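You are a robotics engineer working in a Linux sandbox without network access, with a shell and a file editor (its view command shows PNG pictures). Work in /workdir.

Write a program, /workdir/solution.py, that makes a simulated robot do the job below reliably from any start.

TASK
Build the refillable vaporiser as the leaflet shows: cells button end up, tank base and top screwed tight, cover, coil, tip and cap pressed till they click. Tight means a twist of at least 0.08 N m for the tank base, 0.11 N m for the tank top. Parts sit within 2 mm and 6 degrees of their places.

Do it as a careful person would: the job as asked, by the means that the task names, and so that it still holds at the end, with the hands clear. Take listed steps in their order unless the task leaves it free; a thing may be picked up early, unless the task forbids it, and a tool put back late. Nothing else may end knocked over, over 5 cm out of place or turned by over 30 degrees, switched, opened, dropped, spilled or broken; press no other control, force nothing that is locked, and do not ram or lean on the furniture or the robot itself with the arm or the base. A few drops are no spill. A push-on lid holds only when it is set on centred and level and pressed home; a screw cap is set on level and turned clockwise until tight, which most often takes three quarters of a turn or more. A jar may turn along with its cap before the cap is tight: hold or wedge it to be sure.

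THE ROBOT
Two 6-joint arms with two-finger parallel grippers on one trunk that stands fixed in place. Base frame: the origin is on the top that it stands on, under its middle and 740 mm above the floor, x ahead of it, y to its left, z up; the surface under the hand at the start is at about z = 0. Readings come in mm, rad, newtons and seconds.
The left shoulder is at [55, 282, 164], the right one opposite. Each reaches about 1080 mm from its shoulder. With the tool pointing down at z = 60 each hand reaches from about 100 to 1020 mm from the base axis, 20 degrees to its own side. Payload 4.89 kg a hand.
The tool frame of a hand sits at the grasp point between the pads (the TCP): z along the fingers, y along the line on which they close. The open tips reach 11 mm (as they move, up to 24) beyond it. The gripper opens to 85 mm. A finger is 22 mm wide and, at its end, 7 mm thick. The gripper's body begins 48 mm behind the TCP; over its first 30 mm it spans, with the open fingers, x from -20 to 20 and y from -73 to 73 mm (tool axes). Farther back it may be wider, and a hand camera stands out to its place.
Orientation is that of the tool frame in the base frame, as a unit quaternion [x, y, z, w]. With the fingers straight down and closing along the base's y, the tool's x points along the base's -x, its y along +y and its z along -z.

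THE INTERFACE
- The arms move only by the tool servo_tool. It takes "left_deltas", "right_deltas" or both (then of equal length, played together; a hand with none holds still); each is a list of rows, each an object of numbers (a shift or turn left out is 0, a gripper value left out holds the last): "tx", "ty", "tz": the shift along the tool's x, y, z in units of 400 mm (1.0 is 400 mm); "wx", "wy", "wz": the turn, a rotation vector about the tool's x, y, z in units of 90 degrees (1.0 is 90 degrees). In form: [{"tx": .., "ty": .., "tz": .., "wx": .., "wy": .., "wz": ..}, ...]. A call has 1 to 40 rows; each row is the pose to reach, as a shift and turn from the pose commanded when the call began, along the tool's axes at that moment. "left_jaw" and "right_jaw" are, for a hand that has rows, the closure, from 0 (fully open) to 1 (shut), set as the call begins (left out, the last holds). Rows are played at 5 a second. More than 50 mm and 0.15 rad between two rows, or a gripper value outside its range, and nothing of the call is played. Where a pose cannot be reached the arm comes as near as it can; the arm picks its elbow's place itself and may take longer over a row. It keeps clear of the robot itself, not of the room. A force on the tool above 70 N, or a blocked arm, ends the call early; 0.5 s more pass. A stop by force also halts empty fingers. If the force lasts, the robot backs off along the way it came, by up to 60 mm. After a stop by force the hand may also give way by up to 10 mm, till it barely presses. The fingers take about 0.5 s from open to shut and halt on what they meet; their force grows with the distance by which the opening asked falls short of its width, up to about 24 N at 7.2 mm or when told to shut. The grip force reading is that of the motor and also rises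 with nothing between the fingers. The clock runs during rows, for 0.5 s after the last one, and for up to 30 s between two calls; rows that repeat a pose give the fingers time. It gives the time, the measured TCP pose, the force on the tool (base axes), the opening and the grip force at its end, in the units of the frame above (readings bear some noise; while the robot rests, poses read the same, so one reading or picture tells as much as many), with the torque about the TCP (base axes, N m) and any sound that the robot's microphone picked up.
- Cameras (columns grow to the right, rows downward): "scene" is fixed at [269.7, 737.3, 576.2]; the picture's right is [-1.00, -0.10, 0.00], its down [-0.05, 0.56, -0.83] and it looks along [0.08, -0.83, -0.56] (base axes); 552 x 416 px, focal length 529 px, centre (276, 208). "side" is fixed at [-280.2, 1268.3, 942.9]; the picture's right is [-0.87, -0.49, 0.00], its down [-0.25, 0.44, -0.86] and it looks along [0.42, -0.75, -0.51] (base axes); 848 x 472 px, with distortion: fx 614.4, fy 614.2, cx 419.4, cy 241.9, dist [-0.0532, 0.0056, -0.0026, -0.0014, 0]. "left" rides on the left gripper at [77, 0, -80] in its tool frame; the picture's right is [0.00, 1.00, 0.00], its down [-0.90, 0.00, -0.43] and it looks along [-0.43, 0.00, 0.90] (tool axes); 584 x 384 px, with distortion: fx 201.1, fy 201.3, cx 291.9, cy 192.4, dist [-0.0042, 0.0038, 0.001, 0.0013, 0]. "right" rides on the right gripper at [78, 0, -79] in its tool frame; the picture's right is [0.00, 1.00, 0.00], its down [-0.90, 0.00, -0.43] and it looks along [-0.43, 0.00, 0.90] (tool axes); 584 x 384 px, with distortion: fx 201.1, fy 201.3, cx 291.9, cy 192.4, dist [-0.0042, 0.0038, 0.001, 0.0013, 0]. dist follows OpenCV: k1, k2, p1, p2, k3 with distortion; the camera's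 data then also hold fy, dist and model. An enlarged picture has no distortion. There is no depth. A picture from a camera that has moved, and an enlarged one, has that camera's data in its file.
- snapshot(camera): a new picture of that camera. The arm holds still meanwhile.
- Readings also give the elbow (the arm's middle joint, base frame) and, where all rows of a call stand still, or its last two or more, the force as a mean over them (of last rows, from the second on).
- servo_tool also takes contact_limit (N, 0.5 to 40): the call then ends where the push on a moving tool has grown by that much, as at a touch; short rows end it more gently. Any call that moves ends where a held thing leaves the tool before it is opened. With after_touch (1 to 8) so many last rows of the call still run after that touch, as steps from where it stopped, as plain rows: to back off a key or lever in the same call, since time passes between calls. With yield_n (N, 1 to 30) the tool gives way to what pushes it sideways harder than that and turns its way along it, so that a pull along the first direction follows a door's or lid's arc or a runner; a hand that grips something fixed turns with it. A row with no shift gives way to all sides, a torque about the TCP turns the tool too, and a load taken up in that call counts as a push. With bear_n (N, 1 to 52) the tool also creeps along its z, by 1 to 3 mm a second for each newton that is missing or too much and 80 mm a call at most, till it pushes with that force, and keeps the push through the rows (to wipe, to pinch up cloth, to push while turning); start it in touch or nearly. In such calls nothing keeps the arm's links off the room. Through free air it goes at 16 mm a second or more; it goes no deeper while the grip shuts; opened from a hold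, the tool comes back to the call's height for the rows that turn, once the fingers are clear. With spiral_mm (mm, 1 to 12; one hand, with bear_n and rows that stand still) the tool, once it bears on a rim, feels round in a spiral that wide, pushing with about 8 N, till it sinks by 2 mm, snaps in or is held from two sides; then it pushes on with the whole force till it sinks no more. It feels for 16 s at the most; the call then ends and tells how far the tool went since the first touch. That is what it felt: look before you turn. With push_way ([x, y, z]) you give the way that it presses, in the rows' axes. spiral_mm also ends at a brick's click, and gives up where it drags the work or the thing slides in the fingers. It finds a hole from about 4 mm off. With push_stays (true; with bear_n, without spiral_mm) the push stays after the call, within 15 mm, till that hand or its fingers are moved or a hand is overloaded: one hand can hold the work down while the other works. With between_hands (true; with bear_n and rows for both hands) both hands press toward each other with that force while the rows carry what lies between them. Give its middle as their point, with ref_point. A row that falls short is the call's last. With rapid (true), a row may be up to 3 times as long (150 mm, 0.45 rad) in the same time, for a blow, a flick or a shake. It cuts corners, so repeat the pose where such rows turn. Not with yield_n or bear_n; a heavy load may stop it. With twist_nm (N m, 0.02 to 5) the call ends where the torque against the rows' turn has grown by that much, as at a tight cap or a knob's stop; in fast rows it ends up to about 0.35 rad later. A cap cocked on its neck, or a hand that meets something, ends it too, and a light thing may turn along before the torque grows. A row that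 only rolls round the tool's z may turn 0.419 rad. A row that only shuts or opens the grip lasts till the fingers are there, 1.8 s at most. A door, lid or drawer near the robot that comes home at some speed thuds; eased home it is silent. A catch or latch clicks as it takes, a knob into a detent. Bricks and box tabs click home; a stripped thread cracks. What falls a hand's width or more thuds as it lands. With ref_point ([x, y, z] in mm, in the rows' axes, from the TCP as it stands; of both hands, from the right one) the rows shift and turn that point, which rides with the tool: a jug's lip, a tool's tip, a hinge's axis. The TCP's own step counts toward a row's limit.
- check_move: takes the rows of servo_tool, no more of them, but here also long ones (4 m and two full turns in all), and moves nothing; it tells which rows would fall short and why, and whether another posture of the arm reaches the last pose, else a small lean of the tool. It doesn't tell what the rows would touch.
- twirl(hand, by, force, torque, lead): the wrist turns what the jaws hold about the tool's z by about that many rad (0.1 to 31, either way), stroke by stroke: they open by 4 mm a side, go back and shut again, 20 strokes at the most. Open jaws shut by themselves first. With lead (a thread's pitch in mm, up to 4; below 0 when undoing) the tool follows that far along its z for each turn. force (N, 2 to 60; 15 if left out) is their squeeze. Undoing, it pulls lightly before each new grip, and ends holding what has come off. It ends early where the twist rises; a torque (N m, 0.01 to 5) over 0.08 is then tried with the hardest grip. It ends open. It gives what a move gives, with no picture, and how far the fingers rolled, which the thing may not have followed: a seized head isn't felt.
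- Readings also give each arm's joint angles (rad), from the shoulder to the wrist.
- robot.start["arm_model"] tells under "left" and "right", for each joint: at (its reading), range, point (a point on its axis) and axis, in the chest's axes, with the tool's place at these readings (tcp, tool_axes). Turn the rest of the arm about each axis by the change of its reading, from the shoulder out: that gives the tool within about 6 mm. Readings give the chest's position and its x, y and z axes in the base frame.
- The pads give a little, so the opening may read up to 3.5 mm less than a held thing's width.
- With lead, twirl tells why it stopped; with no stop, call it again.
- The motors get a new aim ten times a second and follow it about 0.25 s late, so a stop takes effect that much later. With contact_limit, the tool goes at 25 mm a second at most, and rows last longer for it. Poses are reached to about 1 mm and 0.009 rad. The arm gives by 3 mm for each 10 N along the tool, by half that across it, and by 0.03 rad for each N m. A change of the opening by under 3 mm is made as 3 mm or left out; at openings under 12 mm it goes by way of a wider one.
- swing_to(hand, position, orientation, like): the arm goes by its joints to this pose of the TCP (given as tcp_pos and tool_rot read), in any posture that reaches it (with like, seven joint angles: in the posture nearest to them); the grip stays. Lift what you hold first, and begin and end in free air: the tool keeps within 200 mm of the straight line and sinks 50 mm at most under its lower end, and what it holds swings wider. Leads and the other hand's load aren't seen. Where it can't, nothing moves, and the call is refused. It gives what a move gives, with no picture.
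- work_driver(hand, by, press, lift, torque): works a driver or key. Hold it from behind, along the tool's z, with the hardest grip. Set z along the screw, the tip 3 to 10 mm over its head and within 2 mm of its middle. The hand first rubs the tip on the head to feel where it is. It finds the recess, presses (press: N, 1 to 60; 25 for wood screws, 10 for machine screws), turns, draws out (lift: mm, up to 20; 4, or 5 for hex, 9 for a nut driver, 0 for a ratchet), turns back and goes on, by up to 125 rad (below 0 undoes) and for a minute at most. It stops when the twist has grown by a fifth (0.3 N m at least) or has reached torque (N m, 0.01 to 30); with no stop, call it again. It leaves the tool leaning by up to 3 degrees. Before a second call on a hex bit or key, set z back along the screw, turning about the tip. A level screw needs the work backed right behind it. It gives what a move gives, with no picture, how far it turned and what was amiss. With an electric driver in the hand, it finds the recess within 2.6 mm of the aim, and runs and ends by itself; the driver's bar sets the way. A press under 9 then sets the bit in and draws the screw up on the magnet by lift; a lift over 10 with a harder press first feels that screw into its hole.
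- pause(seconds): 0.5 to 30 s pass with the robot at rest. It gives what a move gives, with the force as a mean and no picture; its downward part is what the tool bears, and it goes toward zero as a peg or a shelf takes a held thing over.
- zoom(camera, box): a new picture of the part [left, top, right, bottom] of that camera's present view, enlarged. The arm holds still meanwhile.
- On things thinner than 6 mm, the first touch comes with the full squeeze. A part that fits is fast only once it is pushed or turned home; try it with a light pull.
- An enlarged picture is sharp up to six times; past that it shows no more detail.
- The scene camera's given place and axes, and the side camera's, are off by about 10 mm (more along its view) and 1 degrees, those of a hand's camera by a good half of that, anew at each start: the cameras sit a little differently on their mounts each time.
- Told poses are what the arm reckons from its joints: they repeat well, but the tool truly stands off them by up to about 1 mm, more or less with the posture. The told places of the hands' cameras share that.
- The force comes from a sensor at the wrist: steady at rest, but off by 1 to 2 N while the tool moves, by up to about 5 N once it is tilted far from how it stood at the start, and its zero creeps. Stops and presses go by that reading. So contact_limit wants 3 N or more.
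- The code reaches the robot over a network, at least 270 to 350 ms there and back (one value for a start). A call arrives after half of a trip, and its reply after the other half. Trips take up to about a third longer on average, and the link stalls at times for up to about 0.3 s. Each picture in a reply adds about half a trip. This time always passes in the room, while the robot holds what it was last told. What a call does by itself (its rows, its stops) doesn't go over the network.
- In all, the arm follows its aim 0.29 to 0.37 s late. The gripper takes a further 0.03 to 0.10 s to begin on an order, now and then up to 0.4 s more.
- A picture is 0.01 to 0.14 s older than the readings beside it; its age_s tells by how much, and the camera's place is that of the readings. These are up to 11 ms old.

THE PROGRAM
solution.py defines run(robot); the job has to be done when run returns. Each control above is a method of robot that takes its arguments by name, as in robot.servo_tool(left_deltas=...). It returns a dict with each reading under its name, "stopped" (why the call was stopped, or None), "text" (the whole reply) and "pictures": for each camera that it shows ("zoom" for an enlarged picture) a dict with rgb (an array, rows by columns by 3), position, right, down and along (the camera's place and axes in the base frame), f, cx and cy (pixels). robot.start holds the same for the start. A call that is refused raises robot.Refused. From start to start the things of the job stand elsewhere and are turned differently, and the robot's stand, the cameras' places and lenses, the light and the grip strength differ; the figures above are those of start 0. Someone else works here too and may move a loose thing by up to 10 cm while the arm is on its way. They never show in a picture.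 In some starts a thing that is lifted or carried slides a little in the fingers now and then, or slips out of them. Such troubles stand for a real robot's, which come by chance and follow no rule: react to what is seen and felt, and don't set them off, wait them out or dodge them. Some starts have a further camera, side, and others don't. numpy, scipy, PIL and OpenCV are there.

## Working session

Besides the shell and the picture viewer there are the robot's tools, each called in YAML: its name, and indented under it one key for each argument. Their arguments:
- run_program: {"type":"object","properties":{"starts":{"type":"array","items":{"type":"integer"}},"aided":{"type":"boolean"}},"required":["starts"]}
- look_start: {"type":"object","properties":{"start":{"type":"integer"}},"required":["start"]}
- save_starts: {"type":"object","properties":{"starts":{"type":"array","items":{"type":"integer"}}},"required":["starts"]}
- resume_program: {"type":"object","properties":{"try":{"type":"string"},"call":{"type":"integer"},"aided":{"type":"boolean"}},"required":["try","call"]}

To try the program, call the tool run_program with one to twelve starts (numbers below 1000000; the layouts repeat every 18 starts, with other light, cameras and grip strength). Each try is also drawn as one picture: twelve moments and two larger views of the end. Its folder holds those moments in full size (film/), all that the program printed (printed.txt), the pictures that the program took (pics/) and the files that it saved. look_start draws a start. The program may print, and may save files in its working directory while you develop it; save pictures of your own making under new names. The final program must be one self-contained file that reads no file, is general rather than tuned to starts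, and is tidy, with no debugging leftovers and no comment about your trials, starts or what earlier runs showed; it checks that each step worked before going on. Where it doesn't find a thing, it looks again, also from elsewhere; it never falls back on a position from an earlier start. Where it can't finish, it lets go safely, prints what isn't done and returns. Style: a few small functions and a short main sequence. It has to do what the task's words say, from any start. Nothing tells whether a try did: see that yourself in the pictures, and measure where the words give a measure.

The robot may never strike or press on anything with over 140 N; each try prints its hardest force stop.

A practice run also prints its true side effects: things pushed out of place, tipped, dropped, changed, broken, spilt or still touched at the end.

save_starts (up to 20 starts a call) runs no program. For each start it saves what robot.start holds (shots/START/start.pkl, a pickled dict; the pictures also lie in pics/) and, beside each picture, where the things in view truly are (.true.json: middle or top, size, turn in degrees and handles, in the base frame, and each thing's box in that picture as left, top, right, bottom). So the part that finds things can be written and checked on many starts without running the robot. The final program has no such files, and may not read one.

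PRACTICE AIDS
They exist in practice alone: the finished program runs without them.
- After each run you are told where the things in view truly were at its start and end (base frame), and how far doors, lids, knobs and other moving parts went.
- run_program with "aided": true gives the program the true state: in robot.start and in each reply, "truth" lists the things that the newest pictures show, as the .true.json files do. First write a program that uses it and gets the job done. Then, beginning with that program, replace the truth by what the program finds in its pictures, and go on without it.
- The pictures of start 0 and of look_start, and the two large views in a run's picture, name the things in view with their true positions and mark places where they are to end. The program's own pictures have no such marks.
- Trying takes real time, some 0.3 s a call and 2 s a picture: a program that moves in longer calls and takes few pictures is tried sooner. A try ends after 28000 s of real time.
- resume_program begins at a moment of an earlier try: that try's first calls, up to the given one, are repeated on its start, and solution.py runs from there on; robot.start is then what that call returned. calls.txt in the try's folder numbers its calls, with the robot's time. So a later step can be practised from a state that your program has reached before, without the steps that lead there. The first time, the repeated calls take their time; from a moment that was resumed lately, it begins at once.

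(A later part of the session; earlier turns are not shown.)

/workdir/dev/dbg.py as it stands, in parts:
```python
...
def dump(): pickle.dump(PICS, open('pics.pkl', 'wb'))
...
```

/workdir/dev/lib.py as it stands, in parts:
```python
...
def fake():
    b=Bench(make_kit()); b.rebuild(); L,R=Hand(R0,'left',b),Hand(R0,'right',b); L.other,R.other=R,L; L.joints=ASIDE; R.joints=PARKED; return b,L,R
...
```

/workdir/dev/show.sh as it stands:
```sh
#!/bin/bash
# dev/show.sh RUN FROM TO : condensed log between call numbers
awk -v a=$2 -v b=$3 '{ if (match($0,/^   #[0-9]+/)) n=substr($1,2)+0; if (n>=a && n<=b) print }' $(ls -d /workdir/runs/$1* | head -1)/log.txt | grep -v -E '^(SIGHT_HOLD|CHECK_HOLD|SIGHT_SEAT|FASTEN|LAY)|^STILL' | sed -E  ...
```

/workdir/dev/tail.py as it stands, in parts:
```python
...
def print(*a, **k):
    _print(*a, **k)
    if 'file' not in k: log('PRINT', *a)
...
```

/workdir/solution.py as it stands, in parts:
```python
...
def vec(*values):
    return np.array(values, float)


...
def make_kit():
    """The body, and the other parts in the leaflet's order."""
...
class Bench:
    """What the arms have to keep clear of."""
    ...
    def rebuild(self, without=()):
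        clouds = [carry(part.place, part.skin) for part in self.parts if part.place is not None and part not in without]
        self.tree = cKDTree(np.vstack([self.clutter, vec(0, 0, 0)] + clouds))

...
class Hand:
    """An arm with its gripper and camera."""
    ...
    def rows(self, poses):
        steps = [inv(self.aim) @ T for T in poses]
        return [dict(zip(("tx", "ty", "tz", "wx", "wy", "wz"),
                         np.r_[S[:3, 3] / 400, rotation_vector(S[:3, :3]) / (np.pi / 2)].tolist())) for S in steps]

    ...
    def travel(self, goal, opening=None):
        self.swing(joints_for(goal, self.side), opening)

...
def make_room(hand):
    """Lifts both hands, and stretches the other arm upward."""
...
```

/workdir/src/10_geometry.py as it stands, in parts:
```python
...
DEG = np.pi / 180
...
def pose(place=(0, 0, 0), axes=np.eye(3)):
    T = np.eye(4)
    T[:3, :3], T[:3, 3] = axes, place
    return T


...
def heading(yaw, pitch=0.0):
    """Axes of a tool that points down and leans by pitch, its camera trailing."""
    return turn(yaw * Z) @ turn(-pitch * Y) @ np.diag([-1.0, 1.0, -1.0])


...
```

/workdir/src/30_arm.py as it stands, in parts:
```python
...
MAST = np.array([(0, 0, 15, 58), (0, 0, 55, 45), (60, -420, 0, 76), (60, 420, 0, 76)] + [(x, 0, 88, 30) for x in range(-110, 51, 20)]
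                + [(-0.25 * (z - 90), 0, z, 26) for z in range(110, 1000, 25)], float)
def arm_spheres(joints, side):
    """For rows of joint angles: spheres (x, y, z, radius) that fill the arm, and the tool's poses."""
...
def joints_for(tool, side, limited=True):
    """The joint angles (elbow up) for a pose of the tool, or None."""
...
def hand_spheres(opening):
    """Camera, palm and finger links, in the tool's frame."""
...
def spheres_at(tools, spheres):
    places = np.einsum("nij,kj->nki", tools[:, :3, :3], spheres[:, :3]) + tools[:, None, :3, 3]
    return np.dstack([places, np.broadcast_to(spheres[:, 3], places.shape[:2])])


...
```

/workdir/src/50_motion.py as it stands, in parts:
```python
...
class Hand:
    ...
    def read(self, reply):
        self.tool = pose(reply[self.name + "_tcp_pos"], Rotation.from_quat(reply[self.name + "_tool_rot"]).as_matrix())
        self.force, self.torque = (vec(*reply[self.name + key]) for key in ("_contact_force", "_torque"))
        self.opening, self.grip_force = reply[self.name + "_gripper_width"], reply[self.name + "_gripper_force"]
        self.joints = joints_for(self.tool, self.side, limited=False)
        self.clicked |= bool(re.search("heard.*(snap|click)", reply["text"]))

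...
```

run_program:
  starts: [0,9,1,11]
  aided: true

```text
start 0: the program ran to its end; ended at 701 s after 327 calls; force stops 0; side effects: none; picture: runs/023_start0/film.png
truly, at the start (base frame, mm): vaporiser body middle [365.0, 113.0, 38.0], turned 58.0 degrees; battery cell middle [327.0, 284.0, 33.0], turned 132.0 degrees; battery cell middle [287.0, 39.0, 33.0], turned -77.0 degrees; air ring middle [334.0, -79.0, 17.0], turned -89.0 degrees; seal ring middle [334.0, -131.0, 16.0], turned -90.0 degrees; tank tube middle [252.0, 110.0, 13.0], turned 132.0 degrees; cell cover middle [447.0, 291.0, 8.0], turned -8.0 degrees; tank base middle [245.0, -107.0, 15.0], turned 160.0 degrees; heating coil middle [405.0, 29.0, 6.0], turned -63.0 degrees; tank top middle [467.0, -205.0, 12.0], turned 139.0 degrees; drip tip middle [105.0, -83.0, 8.0], turned 130.0 degrees; dust cap middle [233.0, -22.0, 7.0], turned 60.0 degrees; dosing plunger middle [384.0, 406.0, 63.0], turned -90.0 degrees; dosing plunger middle [384.0, 450.0, 63.0], turned -90.0 degrees; leaflet middle [618.0, 68.0, 133.0], turned -94.0 degrees; dosing plunger middle [384.0, 494.0, 63.0], turned -90.0 degrees
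truly, at the end (base frame, mm): vaporiser body middle [365.0, 113.0, 38.0], turned 58.0 degrees; battery cell middle [350.0, 88.0, 39.0], turned 130.0 degrees; battery cell middle [363.0, 109.0, 39.0], turned -34.0 degrees; air ring middle [334.0, -79.0, 17.0], turned -89.0 degrees; seal ring middle [334.0, -131.0, 16.0], turned -90.0 degrees; tank tube middle [252.0, 110.0, 13.0], turned 132.0 degrees; cell cover middle [140.0, 60.0, 8.0], turned -112.0 degrees; tank base middle [245.0, -107.0, 15.0], turned 160.0 degrees; heating coil middle [405.0, 29.0, 6.0], turned -63.0 degrees; tank top middle [467.0, -205.0, 12.0], turned 139.0 degrees; drip tip middle [105.0, -83.0, 8.0], turned 130.0 degrees; dust cap middle [233.0, -22.0, 7.0], turned 60.0 degrees; leaflet middle [618.0, 68.0, 133.0], turned -94.0 degrees; dosing plunger middle [384.0, 406.0, 63.0], turned -90.0 degrees; dosing plunger middle [384.0, 450.0, 63.0], turned -90.0 degrees; thumb nut middle [294.0, 415.0, 9.0], turned -90.0 degrees
Setback: the body has moved
Setback: the body has moved
Setback: the body has moved
Setback: the body has moved
Setback: the body has moved
Setback: the body has moved
Setback: the body has moved
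Setback: the body has moved
Not done: cover, tank base, air ring, coil, seal ring, tube, tank top, drip tip, dust cap

start 9: the program ran to its end; ended at 811 s after 378 calls; force stops 0; side effects: none; picture: runs/023_start9/film.png
truly, at the start (base frame, mm): vaporiser body middle [25.0, -204.0, 38.0], turned 71.0 degrees; battery cell middle [286.0, 327.0, 9.0], turned 179.0 degrees; battery cell middle [238.0, 39.0, 33.0], turned -85.0 degrees; air ring middle [234.0, -79.0, 17.0], turned -90.0 degrees; seal ring middle [234.0, -131.0, 16.0], turned -90.0 degrees; tank tube middle [122.0, 98.0, 13.0], turned 102.0 degrees; cell cover middle [10.0, 197.0, 8.0], turned -30.0 degrees; tank base middle [119.0, -231.0, 15.0], turned -50.0 degrees; heating coil middle [222.0, -221.0, 6.0], turned 61.0 degrees; tank top middle [298.0, 57.0, 12.0], turned -154.0 degrees; drip tip middle [188.0, -114.0, 8.0], turned -32.0 degrees; dust cap middle [137.0, -164.0, 7.0], turned 20.0 degrees; leaflet middle [517.0, 8.0, 133.0], turned -93.0 degrees
truly, at the end (base frame, mm): vaporiser body middle [24.0, -204.0, 38.0], turned 71.0 degrees; battery cell middle [139.0, 239.0, 33.0], turned 57.0 degrees; battery cell middle [15.0, -231.0, 39.0], turned -74.0 degrees; air ring middle [234.0, -79.0, 17.0], turned -90.0 degrees; seal ring middle [234.0, -131.0, 16.0], turned -90.0 degrees; tank tube middle [122.0, 98.0, 13.0], turned 102.0 degrees; cell cover middle [10.0, 197.0, 8.0], turned -30.0 degrees; tank base middle [119.0, -231.0, 15.0], turned -50.0 degrees; heating coil middle [222.0, -221.0, 6.0], turned 61.0 degrees; tank top middle [298.0, 57.0, 12.0], turned -154.0 degrees; drip tip middle [188.0, -114.0, 8.0], turned -32.0 degrees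; dust cap middle [137.0, -164.0, 7.0], turned 20.0 degrees; leaflet middle [517.0, 8.0, 133.0], turned -93.0 degrees
Setback: the fingers met something on their way to the second cell
Setback: the fingers met something on their way to the second cell
Setback: the fingers met something on their way to the second cell
Setback: the fingers met something on their way to the second cell
Setback: the fingers met something on their way to the second cell
Not done: second cell, cover, tank base, air ring, coil, seal ring, tube, tank top, drip tip, dust cap

start 1: the program ran to its end; ended at 1231 s after 623 calls; force stops 0; side effects: none; picture: runs/023_start1/film.png
truly, at the start (base frame, mm): vaporiser body middle [407.0, 107.0, 38.0], turned 155.0 degrees; battery cell middle [425.0, 213.0, 33.0], turned -91.0 degrees; battery cell middle [329.0, 11.0, 33.0], turned 93.0 degrees; air ring middle [334.0, -79.0, 17.0], turned -90.0 degrees; seal ring middle [334.0, -131.0, 16.0], turned -90.0 degrees; tank tube middle [470.0, -156.0, 13.0], turned 4.0 degrees; cell cover middle [214.0, 199.0, 8.0], turned -77.0 degrees; tank base middle [376.0, -287.0, 15.0], turned -95.0 degrees; heating coil middle [290.0, 100.0, 6.0], turned 17.0 degrees; tank top middle [429.0, 10.0, 12.0], turned -152.0 degrees; drip tip middle [234.0, 15.0, 8.0], turned -9.0 degrees; dust cap middle [269.0, -71.0, 7.0], turned -162.0 degrees; leaflet middle [594.0, 117.0, 133.0], turned -86.0 degrees; dosing plunger middle [384.0, 406.0, 63.0], turned -90.0 degrees; dosing plunger middle [384.0, 450.0, 63.0], turned -90.0 degrees; dosing plunger middle [384.0, 494.0, 63.0], turned -90.0 degrees
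truly, at the end (base frame, mm): vaporiser body middle [409.0, 107.0, 38.0], turned 154.0 degrees; battery cell middle [413.0, 105.0, 39.0], turned -116.0 degrees; battery cell middle [434.0, 94.0, 39.0], turned 128.0 degrees; air ring middle [386.0, 118.0, 89.0], turned 169.0 degrees; seal ring middle [386.0, 118.0, 95.0], turned -88.0 degrees; tank tube middle [386.0, 118.0, 110.0], turned -68.0 degrees; cell cover middle [424.0, 99.0, 68.0], turned -26.0 degrees; tank base middle [386.0, 118.0, 87.0], turned -46.0 degrees; heating coil middle [386.0, 118.0, 106.0], turned -50.0 degrees; tank top middle [357.0, 23.0, 13.0], turned -120.0 degrees; drip tip middle [234.0, 15.0, 8.0], turned -9.0 degrees; dust cap middle [269.0, -71.0, 7.0], turned -162.0 degrees; dosing plunger middle [384.0, 406.0, 63.0], turned -90.0 degrees; leaflet middle [594.0, 117.0, 133.0], turned -86.0 degrees; dosing plunger middle [384.0, 450.0, 63.0], turned -90.0 degrees; thumb nut middle [294.0, 415.0, 9.0], turned -90.0 degrees
Setback: the body has moved
Setback: the body has moved
Setback: the tank top has moved
Setback: the tank top is not where it was seen
Setback: the tank top is not where it was seen
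Setback: the tank top is not where it was seen
Setback: the tank top is not where it was seen
Setback: the tank top is not where it was seen
Not done: tank top, drip tip, dust cap

start 11: the program ran to its end; ended at 638 s after 345 calls; force stops 0; side effects: none; picture: runs/023_start11/film.png
truly, at the start (base frame, mm): vaporiser body middle [183.0, 63.0, 38.0], turned -155.0 degrees; battery cell middle [475.0, 158.0, 33.0], turned -156.0 degrees; battery cell middle [459.0, 108.0, 33.0], turned -117.0 degrees; air ring middle [334.0, -179.0, 17.0], turned -90.0 degrees; seal ring middle [334.0, -231.0, 16.0], turned -90.0 degrees; tank tube middle [445.0, -7.0, 13.0], turned 102.0 degrees; cell cover middle [190.0, -90.0, 8.0], turned -138.0 degrees; tank base middle [402.0, -94.0, 15.0], turned 103.0 degrees; heating coil middle [447.0, -71.0, 6.0], turned -135.0 degrees; tank top middle [259.0, -333.0, 12.0], turned -19.0 degrees; drip tip middle [486.0, -146.0, 8.0], turned -17.0 degrees; dust cap middle [277.0, -215.0, 7.0], turned 57.0 degrees; leaflet middle [617.0, 16.0, 133.0], turned -90.0 degrees; dosing plunger middle [384.0, 306.0, 63.0], turned -90.0 degrees
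truly, at the end (base frame, mm): vaporiser body middle [183.0, 63.0, 38.0], turned -155.0 degrees; battery cell middle [188.0, 64.0, 39.0], turned -177.0 degrees; battery cell middle [209.0, 74.0, 39.0], turned -152.0 degrees; air ring middle [334.0, -179.0, 17.0], turned -90.0 degrees; seal ring middle [334.0, -231.0, 16.0], turned -90.0 degrees; tank tube middle [445.0, -7.0, 13.0], turned 102.0 degrees; cell cover middle [220.0, -100.0, 8.0], turned 180.0 degrees; tank base middle [402.0, -94.0, 15.0], turned 103.0 degrees; heating coil middle [447.0, -71.0, 6.0], turned -135.0 degrees; tank top middle [259.0, -333.0, 12.0], turned -19.0 degrees; drip tip middle [486.0, -146.0, 8.0], turned -17.0 degrees; dust cap middle [277.0, -215.0, 7.0], turned 57.0 degrees; leaflet middle [617.0, 16.0, 133.0], turned -90.0 degrees; thumb nut middle [294.0, 315.0, 9.0], turned -90.0 degrees; dosing plunger middle [384.0, 306.0, 63.0], turned -90.0 degrees
Setback: the body has moved
Setback: the body has moved
Setback: the body has moved
Setback: the body has moved
Setback: the body has moved
Setback: the cover has moved
Setback: the body has moved
Setback: the body has moved
Not done: cover, tank base, air ring, coil, seal ring, tube, tank top, drip tip, dust cap
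```

```bash
cd /workdir; for r in 023_start0 023_start11 023_start1/; do echo == $r; grep -E 'search still_there body|Setback' runs/$r*/log.txt 2>/dev/null | cut -c1-120 | head -30; done; grep -E 'search still_there body|Setback' runs/023_start1/log.txt | cut -c1-120
```

```text
== 023_start0
  search still_there body 0.47 off [0.8 0.9 0. ] n 81
  search still_there body 0.56 off [0.8 0.6 0. ] n 107
  search still_there body 0.27 off [-0.2 -0.4  0. ] n 133
PRINT Setback: the body has moved
  search still_there body 0.26 off [-0.  -0.6  0. ] n 159
PRINT Setback: the body has moved
  search still_there body 0.27 off [ 0.4 -0.3  0. ] n 185
PRINT Setback: the body has moved
  search still_there body 0.27 off [ 0.  -0.3  0. ] n 211
PRINT Setback: the body has moved
  search still_there body 0.25 off [0.  0.2 0. ] n 237
PRINT Setback: the body has moved
  search still_there body 0.27 off [1.2 1.2 0. ] n 263
PRINT Setback: the body has moved
  search still_there body 0.26 off [ 0.  -0.4  0. ] n 289
PRINT Setback: the body has moved
  search still_there body 0.26 off [0.9 1.2 0. ] n 315
PRINT Setback: the body has moved
== 023_start11
  search still_there body 0.45 off [-0.4 -0.2  0. ] n 82
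  search still_there body 0.58 off [-0.2  0.   0. ] n 108
  search still_there body 0.22 off [1.1 0.  0. ] n 134
PRINT Setback: the body has moved
  search still_there body 0.24 off [0.2 0.2 0. ] n 160
PRINT Setback: the body has moved
  search still_there body 0.22 off [-0.  -0.4  0. ] n 186
PRINT Setback: the body has moved
  search still_there body 0.22 off [-0.1 -0.2  0. ] n 212
PRINT Setback: the body has moved
  search still_there body 0.23 off [-0.2  0.6  0. ] n 238
PRINT Setback: the body has moved
PRINT Setback: the cover has moved
  search still_there body 0.22 off [-1.3 -0.4  0. ] n 312
PRINT Setback: the body has moved
  search still_there body 0.23 off [-0.9 -1.1  0. ] n 338
PRINT Setback: the body has moved
== 023_start1/
  search still_there body 0.63 off [0.  0.3 0. ] n 81
  search still_there body 0.37 off [0. 0. 0.] n 107
  search still_there body 0.30 off [-0.2  0.5  0. ] n 133
PRINT Setback: the body has moved
  search still_there body 0.29 off [-0.6  0.2  0. ] n 159
PRINT Setback: the body has moved
  search still_there body 0.30 off [-0.6  0.8  0. ] n 185
  search still_there body 0.50 off [-0.3  0.6  0. ] n 215
  search still_there body 0.57 off [0.4 0.4 0. ] n 270
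  search still_there body 0.54 off [0.2 0.  0. ] n 317
  search still_there body 0.58 off [0.2 0.4 0. ] n 344
  search still_there body 0.55 off [0.  0.2 0. ] n 370
PRINT Setback: the tank top has moved
PRINT Setback: the tank top is not where it was seen
PRINT Setback: the tank top is not where it was seen
PRINT Setback: the tank top is not where it was seen
PRINT Setback: the tank top is not where it was seen
PRINT Setback: the tank top is not where it was seen
```

```bash
cd /workdir; grep -n -B14 'fingers met' runs/023_start9/log.txt | head -60 | cut -c1-200
```

```text
171-  grasp building=True pitch 0>0 w 18.0 at [142.1 242.   79.7] yaw -225
172-INSPECT second cell cpu 89
173-   #135 t330 l40 jaw=45 p 59.3 239.3 167.1 F 0.4 0.1 0.6 Tz 0.02 w 44.8 0.0 
174-   #137 t333 l6 jaw=45 p 163.2 239.4 140.5 F 0.4 -0.3 0.1 Tz 0.01 w 44.8 0.1 
175-  identify second cell 0.27 [139.5 240.    0. ] yaw 0.0 z[0.0, 0.0, 1.0] (vs truth@138 [ 0.5  1.  -0.5] tilt 0 yaw 57.0)
176-  measure k[28, 29] second cell 0:0.89 180:0.78 90:0.19 [139.2 240.    0. ] yaw 0.0 z[0.0, 0.0, 1.0] (vs truth@138 [ 0.2  1.  -0.5] tilt 0 yaw 57.0)
177-  grasp building=True pitch -0>0 w 18.0 at [139.2 240.   79.4] yaw -180
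178-TAKE cpu 90
179-   #139 t336 l4 jaw=30 p 139.1 240.4 104.4 F 0.8 -0.2 0.3 Tz 0.02 w 30.0 0.1 
180-STILL_THERE second cell cpu 90
181-  search still_there second cell 0.68 off [ 0.3 -0.2  0. ] n 140
182-   #141 t339 l6 contact=5 p 139.2 240.1 90.2 F 0.6 -0.3 0.5 Tz 0.02 w 30.0 0.1 left hand out of reach, approached as far as the arm can: row 4 (row 4: the arm would meet the robot's body; s
183-STILL_THERE second cell cpu 90
184-  search still_there second cell 0.70 off [ 0.3 -0.3  0. ] n 142
185:PRINT Setback: the fingers met something on their way to the second cell
--
217-  grasp building=True pitch -0>0 w 18.0 at [139.2 239.8  79.4] yaw -225
218-INSPECT second cell cpu 120
219-   #185 t434 l40 jaw=45 p 58.8 237.9 165.7 F 0.5 -0.1 0.3 Tz 0.01 w 44.8 0.0 
220-   #187 t438 l6 jaw=45 p 161.8 238.7 139.1 F 0.2 -0.1 0.5 Tz 0.01 w 44.8 0.2 
221-  identify second cell 0.27 [139.5 240.1   0. ] yaw 0.0 z[0.0, 0.0, 1.0] (vs truth@188 [ 0.5  1.1 -0.5] tilt 0 yaw 57.0)
222-  measure k[34, 35] second cell 0:0.88 180:0.77 90:0.20 [139.4 240.1   0. ] yaw 0.0 z[0.0, 0.0, 1.0] (vs truth@188 [ 0.4  1.1 -0.5] tilt 0 yaw 57.0)
223-  grasp building=True pitch -0>0 w 18.0 at [139.4 240.1  79.4] yaw -180
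224-TAKE cpu 121
225-   #189 t440 l3 jaw=30 p 139.5 240.4 103.7 F 0.2 0.1 0.1 Tz 0.02 w 30.0 0.1 
226-STILL_THERE second cell cpu 121
227-  search still_there second cell 0.70 off [0. 0. 0.] n 190
228-   #191 t442 l5 contact=5 p 139.7 240.2 93.3 F 0 -0.4 0.4 Tz 0.04 w 30.0 0.1 left hand out of reach, approached as far as the arm can: row 3 (row 3: the arm would meet the robot's body; s
229-STILL_THERE second cell cpu 121
230-  search still_there second cell 0.71 off [-0.2 -0.2  0. ] n 192
231:PRINT Setback: the fingers met something on their way to the second cell
--
263-  grasp building=True pitch -0>0 w 18.0 at [138.5 240.1  79.4] yaw -225
264-INSPECT second cell cpu 152
265-   #235 t541 l40 jaw=45 p 58.9 238.8 168.5 F 0.1 -0.3 0.8 Tz 0.0 w 45.2 0.1 left hand out of reach, approached as far as the arm can: row 39 (row 39: the arm would meet the robot's body;
266-   #237 t544 l6 jaw=45 p 161.2 239.1 139.1 F 0.1 -0.3 0.4 Tz 0.02 w 45.2 0.0 
267-  identify second cell 0.26 [139.6 240.1   0. ] yaw 0.0 z[0.0, 0.0, 1.0] (vs truth@238 [ 0.6  1.1 -0.5] tilt 0 yaw 57.0)
268-  measure k[40, 41] second cell 0:0.90 180:0.76 90:0.21 [139.4 240.1   0. ] yaw 0.0 z[0.0, 0.0, 1.0] (vs truth@238 [ 0.4  1.1 -0.5] tilt 0 yaw 57.0)
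269-  grasp building=True pitch -0>0 w 18.0 at [139.4 240.1  79.4] yaw -180
270-TAKE cpu 153
271-   #239 t547 l3 jaw=30 p 139.1 240.3 103.2 F 0.1 -0.3 -0.2 Tz 0.02 w 30.4 0.0 
272-STILL_THERE second cell cpu 153
273-  search still_there second cell 0.70 off [ 0.  -0.2  0. ] n 240
274-   #241 t549 l5 contact=5 p 139.5 240.3 94.6 F 0.3 -0.4 0.3 Tz 0.02 w 30.4 0.0 left hand out of reach, approached as far as the arm can: row 3 (row 3: the arm would meet the robot's body; s
275-STILL_THERE second cell cpu 153
276-  search still_there second cell 0.71 off [ 0.3 -0.2  0. ] n 242
277:PRINT Setback: the fingers met something on their way to the second cell
--
309-  grasp building=True pitch -0>0 w 18.0 at [139.6 240.1  79.4] yaw -225
310-INSPECT second cell cpu 184
311-   #285 t649 l40 jaw=45 p 59.3 238.1 166.7 F 0.3 -0.2 0.4 Tz 0.05 w 45.2 0.2 
312-   #287 t652 l6 jaw=45 p 162.3 238.4 139.6 F 0.2 -0.4 -0.1 Tz 0.03 w 45.2 0.0 
313-  identify second cell 0.26 [139.6 240.1   0. ] yaw 0.0 z[0.0, 0.0, 1.0] (vs truth@288 [ 0.6  1.1 -0.5] tilt 0 yaw 57.0)
314-  measure k[46, 47] second cell 0:0.86 180:0.75 90:0.20 [139.4 240.1   0. ] yaw 0.0 z[0.0, 0.0, 1.0] (vs truth@288 [ 0.4  1.1 -0.5] tilt 0 yaw 57.0)
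315-  grasp building=True pitch -0>0 w 18.0 at [139.4 240.1  79.4] yaw -180
316-TAKE cpu 185
317-   #289 t655 l3 jaw=30 p 140 239.9 103.9 F 0.7 0 0.2 Tz 0.04 w 30.4 0.0 
318-STILL_THERE second cell cpu 185
319-  search still_there second cell 0.71 off [ 0.2 -0.2  0. ] n 290
320-   #291 t657 l6 contact=5 p 139.7 240 90.2 F 0.2 -0.4 0.3 Tz 0.04 w 30.4 0.1 left hand out of reach, approached as far as the arm can: row 4 (row 4: the arm would meet the robot's body; s
```

```bash
cd /workdir; ls runs/023_start9 | head -20; grep -n -i 'would meet' -r runs/*/log.txt | cut -c1-100 | head -30; sed -n 138,143p runs/023_start9/calls.txt | cut -c1-700
```

```text
calls.txt
film
film.png
k000_inspect_body_65.jpg
k001_inspect_body_67.jpg
k002_sight_seat_body_69.jpg
k003_sight_seat_body_69.jpg
k004_inspect_first_cell_71.jpg
k005_inspect_first_cell_73.jpg
k006_sight_hold_first_cell_78.jpg
k007_sight_hold_first_cell_78.jpg
k008_sight_hold_first_cell_83.jpg
k009_sight_hold_first_cell_83.jpg
k010_sight_seat_body_95.jpg
k011_sight_seat_body_95.jpg
k012_inspect_second_cell_97.jpg
k013_inspect_second_cell_99.jpg
k014_sight_hold_second_cell_104.jpg
k015_sight_hold_second_cell_104.jpg
k016_sight_hold_second_cell_108.jpg
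runs/023_start9/log.txt:182:   #141 t339 l6 contact=5 p 139.2 240.1 90.2 F 0.6 -0.3 0.5 Tz 0.02 w 30
runs/023_start9/log.txt:228:   #191 t442 l5 contact=5 p 139.7 240.2 93.3 F 0 -0.4 0.4 Tz 0.04 w 30.0
runs/023_start9/log.txt:265:   #235 t541 l40 jaw=45 p 58.9 238.8 168.5 F 0.1 -0.3 0.8 Tz 0.0 w 45.2 
runs/023_start9/log.txt:274:   #241 t549 l5 contact=5 p 139.5 240.3 94.6 F 0.3 -0.4 0.3 Tz 0.02 w 30
runs/023_start9/log.txt:320:   #291 t657 l6 contact=5 p 139.7 240 90.2 F 0.2 -0.4 0.3 Tz 0.04 w 30.4
runs/023_start9/log.txt:357:   #335 t757 l40 jaw=45 p 58.2 238.8 169 F 0.6 -0.4 0.7 Tz 0.04 w 45.2 0
runs/023_start9/log.txt:366:   #341 t765 l5 contact=5 p 139.7 240 86.8 F -0.1 -0.2 0.9 Tz 0.04 w 30.
138 333.6 s zoom
139 336.2 s servo_tool
140 336.6 s zoom
141 338.7 s servo_tool
142 339.0 s zoom
143 341.0 s servo_tool
```

```bash
cd /workdir; dev/show.sh 023_start1/ 385 470 2>/dev/null | head -5; awk '{ if (match($0,/^   #[0-9]+/)) n=substr($1,2)+0; if (n>=385 && n<=490) print }' runs/023_start1/log.txt | grep -v -E '^(SIGHT_HOLD|CHECK_HOLD|SIGHT_SEAT|FASTEN|LAY)|^STILL' | cut -c1-180
```

```text
   #386 t773 l9 jaw=45 p 411.7 -12.1 113.7 F 2.2 -1.4 0.1 Tz 0.01 w 44.7 0.0 
  identify tank top 0.29 [427.6  10.4   0. ] yaw 0.0 z[0.0, 0.0, 1.0] (vs truth@387 [-1.4  0.4  0. ] tilt 0 yaw -152.0)
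  measure k[98, 99] tank top 0:0.83 180:0.34 90:0.24 90:0.26 [427.8  10.5   0. ] yaw 0.0 z[0.0, 0.0, 1.0] (vs truth@387 [-1.2  0.5  0. ] tilt 0 yaw -152.0)
  grasp building=True pitch -0>0 w 30.0 at [427.8  10.5  36.7] yaw 45
TAKE cpu 98
   #388 t777 l4 jaw=42 p 427.3 10.6 61 F 1.1 -1.6 -0.1 Tz 0.0 w 42.0 0.1 
  search still_there tank top 0.01 off [-3.2 12.3  0. ] n 389
PRINT Setback: the tank top has moved
RECOVER cpu 98
   #390 t779 l4  p 427.2 10.6 101.4 F 1.5 -1.3 -0.2 Tz -0.02 w 42.0 0.0 
FIND_PARTS cpu 98
   #391 t785 l22 jaw=85 p 329.8 401.3 250 F 0.9 -1.3 -0.9 Tz 0.01 w 85.3 0.1 
   #396 t789 l7 jaw=85 p 386.9 234 250 F 1 -0.7 -0.7 Tz 0.0 w 85.3 0.1 
   #401 t794 l6 jaw=85 p 263.7 117.1 250.2 F 1.8 -1.1 0 Tz 0.07 w 85.3 0.0 
   #406 t799 l11 jaw=85 p 188.7 9.6 249.6 F 0.6 -1.1 -0.6 Tz -0.06 w 85.3 0.2 
   #411 t804 l9 jaw=85 p 325.2 -216.6 249.7 F 1.4 -0.5 -0.3 Tz -0.06 w 85.3 0.1 
   #416 t814 l31 jaw=85 p 418.1 -235.4 249.9 F 1.4 -1.6 -1.3 Tz 0.0 w 85.3 0.2 
   #421 t818 l7 jaw=85 p 342.5 -54.1 250.5 F 1.1 -2.2 0 Tz 0.11 w 85.3 0.1 
  identify body 0.36 [408.3 106.7   0. ] yaw 153.1 z[0.0, 0.0, 1.0] (vs truth@425 [-0.7 -0.3  0. ] tilt 0 yaw 154.0)
  identify dust cap 0.56 [267.8 -70.2   0. ] yaw 0.0 z[0.0, 0.0, 1.0] (vs truth@425 [-1.2  0.8  0. ] tilt 0 yaw -162.0)
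  identify drip tip 0.32 [244.5  14.    7.5] yaw 171.4 z[-0.989, 0.149, 0.0] (vs truth@425 [-0.4  0.6 -0.5] tilt 90 yaw -9.0)
  identify tank top 0.18 [361.3  25.4   0. ] yaw 0.0 z[0.0, 0.0, 1.0] (vs truth@425 [ 4.3  2.4 -1. ] tilt 62 yaw -120.0)
INSPECT body cpu 120
   #426 t851 l40 jaw=45 p 362.6 127.6 253.6 F 0.6 -2.1 -0.4 Tz 0.02 w 45.2 0.0 
   #427 t854 l11 jaw=45 p 353.7 160.4 250.9 F 0.8 -1.4 0 Tz -0.02 w 45.2 0.1 
   #429 t857 l6 jaw=45 p 430.2 91.6 224.6 F 1 -0.5 -1.3 Tz -0.01 w 45.2 0.1 
  identify body 0.41 [407.8 106.7   0. ] yaw 153.2 z[0.0, 0.0, 1.0] (vs truth@430 [-1.2 -0.3  0. ] tilt 0 yaw 154.0)
  measure k[100, 101] body 0:0.74 0:0.61 0:0.24 0:0.25 [408.  106.9   0. ] yaw 153.5 z[0.0, 0.0, 1.0] (vs truth@430 [-1.  -0.1  0. ] tilt 0 yaw 154.0)
   #431 t867 l6 jaw=45 p 329.7 171.7 251 F 1 -1.8 -0.1 Tz 0.0 w 45.2 0.0 
  search sight_seat body 0.66 off [ 0.3 -0.7  0. ] n 432
  fit k[102] sight_seat body borne 0.57 moved [0.17 0.23 0.  ] 0.3deg -> [408.5 106.5   0. ] yaw 153.8 z[0.0, 0.0, 1.0] (vs truth@432 [-0.5 -0.5  0. ] tilt 0 yaw 154.0)
  fit k[103] sight_seat body borne 0.66 moved [0.03 0.09 0.  ] 0.0deg -> [408.5 106.6   0. ] yaw 153.8 z[0.0, 0.0, 1.0] (vs truth@432 [-0.5 -0.4  0. ] tilt 0 yaw 154.0)
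  grasp building=True pitch -0>0 w 30.0 at [361.3  25.4  36.7] yaw 90
INSPECT tank top cpu 129
   #433 t871 l6 jaw=45 p 326.2 93.7 140.7 F 0.6 -1.2 -0.5 Tz 0.01 w 45.2 0.0 
   #435 t874 l7 jaw=45 p 377.7 4.3 114.3 F 0.5 -1.7 -0.2 Tz 0.0 w 45.2 0.1 
  identify tank top 0.11 [366.9  12.5  15. ] yaw 127.2 z[-0.605, 0.796, 0.0] (vs truth@436 [ 2.6 -0.9  2. ] tilt 62 yaw -120.0)
  measure k[104, 105] tank top 90:0.31 0:0.29 90:0.36 90:0.29 None 
PRINT Setback: the tank top is not where it was seen
RECOVER cpu 131
   #437 t877 l4  p 378 4.3 154.7 F 1.6 -1.7 -0.7 Tz -0.02 w 45.2 0.1 
FIND_PARTS cpu 131
   #438 t884 l27 jaw=85 p 313.6 356 249.7 F 1.4 -1.9 0 Tz -0.01 w 85.3 0.0 
   #443 t889 l10 jaw=85 p 407 256.1 249.7 F 0.3 -1.4 -0.2 Tz -0.02 w 85.3 0.1 
   #448 t893 l6 jaw=85 p 244.1 161.7 250.4 F 0.7 -1.5 -0.1 Tz 0.02 w 85.3 0.1 
   #453 t899 l13 jaw=85 p 194.5 1.7 250 F 1.8 -1.2 -0.3 Tz -0.05 w 85.3 0.0 
   #458 t904 l9 jaw=85 p 382.4 -197 250.6 F 0.3 -1.4 -0.7 Tz -0.06 w 85.3 0.0 
   #463 t914 l32 jaw=85 p 389 -218.7 250 F 0.8 -1.7 -0.2 Tz 0.0 w 85.3 0.1 
   #468 t918 l7 jaw=85 p 296.8 -40.2 250.3 F 1.9 -2 -0.6 Tz 0.1 w 85.3 0.0 
  identify body 0.33 [407.5 107.2   0. ] yaw 153.6 z[0.0, 0.0, 1.0] (vs truth@472 [-1.5  0.2  0. ] tilt 0 yaw 154.0)
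  identify dust cap 0.64 [268.  -69.8   0. ] yaw 0.0 z[0.0, 0.0, 1.0] (vs truth@472 [-1.   1.2  0. ] tilt 0 yaw -162.0)
  identify drip tip 0.33 [244.5  14.    7.5] yaw 171.4 z[-0.989, 0.149, 0.0] (vs truth@472 [-0.4  0.6 -0.5] tilt 90 yaw -9.0)
  identify tank top 0.13 [342.7  17.3  15. ] yaw 21.4 z[0.931, 0.365, 0.0] (vs truth@472 [-3.2 -1.3  2. ] tilt 62 yaw -120.0)
INSPECT body cpu 145
   #473 t936 l6 jaw=45 p 333.1 126.1 250.6 F 1.1 -1.9 -0.4 Tz 0.0 w 45.2 0.1 
   #475 t938 l6 jaw=45 p 434.7 105.8 224.5 F 0.1 -1.2 0.1 Tz 0.0 w 45.2 0.1 
  identify body 0.42 [408.2 106.7   0. ] yaw 153.2 z[0.0, 0.0, 1.0] (vs truth@476 [-0.8 -0.3  0. ] tilt 0 yaw 154.0)
  measure k[106, 107] body 0:0.71 0:0.65 0:0.35 0:0.28 [408.  106.9   0. ] yaw 153.7 z[0.0, 0.0, 1.0] (vs truth@476 [-1.  -0.1  0. ] tilt 0 yaw 154.0)
   #477 t953 l34 jaw=45 p 438.2 173.2 250.7 F 0.9 -0.7 -0.8 Tz -0.01 w 45.2 0.0 
  search sight_seat body 0.57 off [0. 0. 0.] n 478
  fit k[108] sight_seat body borne 0.59 moved [ 0.1  -0.14  0.  ] 0.2deg -> [408.1 106.7   0. ] yaw 153.9 z[0.0, 0.0, 1.0] (vs truth@478 [-0.9 -0.3  0. ] tilt 0 yaw 154.0)
  fit k[109] sight_seat body borne 0.76 moved [-0.01 -0.    0.  ] 0.0deg -> [408.1 106.7   0. ] yaw 153.9 z[0.0, 0.0, 1.0] (vs truth@478 [-0.9 -0.3  0. ] tilt 0 yaw 154.0)
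  grasp building=False pitch -0>0 w 24.0 at [353.8  21.7  33.2] yaw -249
INSPECT tank top cpu 152
   #479 t958 l13 jaw=45 p 329 94.3 143.5 F 1.7 -0.8 -0.1 Tz 0.01 w 45.2 0.1 
   #481 t961 l6 jaw=45 p 367 -1.7 117.1 F 2.1 -1.6 0.3 Tz 0.01 w 45.2 0.2 
  identify tank top 0.07 [355.6  38.2  15. ] yaw -84.1 z[0.103, -0.995, 0.0] (vs truth@482 [-0.2  3.2  2. ] tilt 62 yaw -120.0)
  measure k[110, 111] tank top 90:0.32 0:0.30 90:0.34 90:0.30 None 
PRINT Setback: the tank top is not where it was seen
RECOVER cpu 154
   #483 t964 l4  p 367 -1.8 157.1 F 1.3 -1.4 -1.3 Tz -0.02 w 45.2 0.1 
FIND_PARTS cpu 154
   #484 t970 l25 jaw=85 p 301.2 351.3 250.1 F 1.6 -1.5 -0.4 Tz 0.0 w 85.3 0.1 
   #489 t975 l8 jaw=85 p 371.5 234.9 250 F 0.5 -0.4 -0.4 Tz 0.0 w 85.3 0.0 
```

```bash
cd /workdir; cat > dev/s1.py <<'E'
exec(open('/workdir/dev/lib.py').read())
b,L,R=fake()
for p,yaw in (((139.2,240,90),-180),((139.2,240,79),-180),((139.2,240,104),-180),((58.9,238.8,168.5),-225)):
    T=pose(p,heading(yaw*DEG)); j=joints_for(T,1); print(p,yaw,j)
    arm,tools=arm_spheres(j,1); hand=spheres_at(tools,hand_spheres(30))[0]; A=np.vstack([arm[0],hand])
    d=norm(A[:,None,:3]-A[None,:,:3],axis=-1)-A[:,None,3]-A[None,:,3]
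    for i in range(22,len(A)):
        k=d[i,:11].argmin()
        if d[i,k]<45: print('  ',i,A[i].round(),k,A[k].round(),d[i,k].round(1))
    dm=norm(A[:,None,:3]-MAST[None,:,:3],axis=-1)-A[:,None,3]-MAST[None,:,3]
    i,k=np.unravel_index(dm[4:].argmin(),dm[4:].shape); print('  mast',i+4,A[i+4].round(),MAST[k],dm[4:].min().round(1))
E
python dev/s1.py; grep -n 'would meet' runs/023_start9/printed.txt | head -2; ls runs/023_start9/ | grep -v '^k'
```

```text
(139.2, 240, 90) -180 [ 0.41 -0.92  2.72  1.8   1.57 -2.73]
   33 [139. 240. 210.  44.] 2 [  5. 291. 164.  66.] 41.2
   34 [139. 240. 178.  40.] 2 [  5. 291. 164.  66.] 38.7
   50 [139. 294. 174.  22.] 1 [ 32. 356. 164.  66.] 35.8
   60 [139. 296. 154.  16.] 1 [ 32. 356. 164.  66.] 40.8
  mast 51 [136. 265.  85.   6.] [ 60. 420.   0.  76.] 110.6
(139.2, 240, 79) -180 [ 0.41 -0.9   2.75  1.85  1.57 -2.73]
   27 [ 29. 287. 321.  47.] 4 [-33. 310. 197.  56.] 37.4
   33 [139. 240. 199.  44.] 2 [  5. 291. 164.  66.] 38.2
   34 [139. 240. 167.  40.] 2 [  5. 291. 164.  66.] 38.1
   50 [139. 294. 163.  22.] 1 [ 32. 356. 164.  66.] 35.4
   60 [139. 296. 143.  16.] 1 [ 32. 356. 164.  66.] 42.2
  mast 57 [139. 271. 103.  16.] [ 60. 420.   0.  76.] 105.8
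(139.2, 240, 104) -180 [ 0.41 -0.93  2.69  1.75  1.57 -2.73]
   34 [139. 240. 192.  40.] 2 [  5. 291. 164.  66.] 40.8
   50 [139. 294. 188.  22.] 1 [ 32. 356. 164.  66.] 37.7
   59 [139. 288. 155.  16.] 1 [ 32. 356. 164.  66.] 45.0
   60 [139. 296. 168.  16.] 1 [ 32. 356. 164.  66.] 40.5
  mast 4 [-34. 310. 196.  56.] [ 60. 420.   0.  76.] 111.2
(58.9, 238.8, 168.5) -225 None
calls.txt
film
film.png
log.txt
meta.pkl
pics
printed.txt
solution.pyTraceback (most recent call last):
  File "/workdir/dev/s1.py", line 5, in <module>
    arm,tools=arm_spheres(j,1); hand=spheres_at(tools,hand_spheres(30))[0]; A=np.vstack([arm[0],hand])
              ~~~~~~~~~~~^^^^^
  File "<string>", line 314, in arm_spheres
ValueError: not enough values to unpack (expected 6, got 1)
```

```bash
cd /workdir; cat > dev/tail_probe.py <<'E'

import pickle
def run(robot):
    body, *parts = make_kit()
    bench = Bench([body, *parts])
    hand, other = Hand(robot, "left", bench), Hand(robot, "right", bench)
    hand.other, other.other = other, hand
    bench.rebuild(); make_room(hand)
    hand.travel(pose((300, 200, 250), heading(-1.0)), 45)
    rng = np.random.default_rng(1); out = []
    while len(out) < 420:
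        mode = len(out) % 3
        if mode < 2:
            a, r = rng.uniform(0, 2 * np.pi), rng.uniform(90, 330)
            p = vec(60 + r * np.cos(a), 420 + r * np.sin(a), rng.uniform(10, 220))
            if p[1] > 440 or p[0] < -80: continue
        else:
            a, r = rng.uniform(-2.2, 2.2), rng.uniform(40, 200)
            p = vec(r * np.cos(a), r * np.sin(a), rng.uniform(10, 200))
        T = pose(p, heading(rng.uniform(0, 6.28), rng.choice([0, 0, 0, -20, -40, -55, -70, 20, 35]) * DEG))
        j = joints_for(T, 1, limited=False)
        if norm(arm_spheres(j, 1)[1][0] - T) > 1 or abs(j[5]) > 2.98 or not .35 < j[4] < 2.75 or not -1.05 < j[3] < 4.65: continue
        way = hand.joints + (j - hand.joints) * (1 - np.linspace(1, 0, 41)[1:, None] ** 1.6)
        try:
            r = robot.check_move(left_deltas=hand.rows(arm_spheres(way, 1)[1]))
        except robot.Refused as e:
            r = dict(text='REFUSED ' + str(e))
        out.append((way, r['text']))
    pickle.dump((out, other.joints), open('probe.pkl', 'wb'))
    for w, t in out[:4]: print(t[:500])
E
cat src/*.py dev/tail_probe.py > solution.py
```

```text
(no output)
```

run_program:
  starts: [2]
  aided: true

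```text
start 2: the program ran to its end; ended at 149 s after 425 calls; force stops 0; side effects: none; picture: runs/024_start2/film.png
truly, at the start (base frame, mm): vaporiser body middle [256.0, 112.0, 38.0], turned -58.0 degrees; battery cell middle [272.0, 200.0, 33.0], turned 115.0 degrees; battery cell middle [408.0, 95.0, 33.0], turned -95.0 degrees; air ring middle [334.0, -79.0, 17.0], turned -90.0 degrees; seal ring middle [334.0, -131.0, 16.0], turned -90.0 degrees; tank tube middle [470.0, 67.0, 13.0], turned -39.0 degrees; cell cover middle [447.0, -12.0, 8.0], turned 94.0 degrees; tank base middle [353.0, -220.0, 15.0], turned -71.0 degrees; heating coil middle [300.0, 27.0, 6.0], turned -60.0 degrees; tank top middle [574.0, -209.0, 12.0], turned -86.0 degrees; drip tip middle [364.0, 141.0, 8.0], turned -123.0 degrees; dust cap middle [274.0, -237.0, 7.0], turned 28.0 degrees; leaflet middle [614.0, 41.0, 133.0], turned -89.0 degrees; dosing plunger middle [384.0, 406.0, 63.0], turned -90.0 degrees; dosing plunger middle [384.0, 450.0, 63.0], turned -90.0 degrees; dosing plunger middle [384.0, 494.0, 63.0], turned -90.0 degrees
truly, at the end (base frame, mm): vaporiser body middle [256.0, 112.0, 38.0], turned -58.0 degrees; battery cell middle [272.0, 200.0, 33.0], turned 115.0 degrees; battery cell middle [408.0, 95.0, 33.0], turned -95.0 degrees; air ring middle [334.0, -79.0, 17.0], turned -90.0 degrees; seal ring middle [334.0, -131.0, 16.0], turned -90.0 degrees; tank tube middle [470.0, 67.0, 13.0], turned -39.0 degrees; cell cover middle [447.0, -12.0, 8.0], turned 94.0 degrees; tank base middle [353.0, -220.0, 15.0], turned -71.0 degrees; heating coil middle [300.0, 27.0, 6.0], turned -60.0 degrees; tank top middle [574.0, -209.0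, 12.0], turned -86.0 degrees; drip tip middle [364.0, 141.0, 8.0], turned -123.0 degrees; dust cap middle [274.0, -237.0, 7.0], turned 28.0 degrees; dosing plunger middle [384.0, 406.0, 63.0], turned -90.0 degrees; dosing plunger middle [384.0, 450.0, 63.0], turned -90.0 degrees; dosing plunger middle [384.0, 494.0, 63.0], turned -90.0 degrees; leaflet middle [614.0, 41.0, 133.0], turned -89.0 degrees
left hand would fall short: row 22, 23, 24, 25, 26, 27, 28, 29, 30, 31, 32, 33, 34, 35, 36, 37, 38, 39, 40 (row 22: the arm would meet the robot's body; short by 7.0 mm and 0.0 rad; no clear posture reaches the last pose from here; it does with the tool turned by [0.227, 0.122, 0.0] rad about the base axes)
left hand would fall short: row 25, 26, 27, 28, 29, 30, 31, 32, 33, 34, 35, 36, 37, 38, 39, 40 (row 25: the arm would meet the robot's body; short by 9.0 mm and 0.052 rad; no clear posture reaches the last pose from here)
every row is in reach
left hand would fall short: row 25, 26, 27, 28, 29, 30, 31, 32, 33, 34, 35, 36, 37, 38, 39, 40 (row 25: the arm would meet the robot's body; short by 9.0 mm and 0.035 rad; no clear posture reaches the last pose from here; it does with the tool turned by [0.419, 0.314, 0.0] rad about the base axes)
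```

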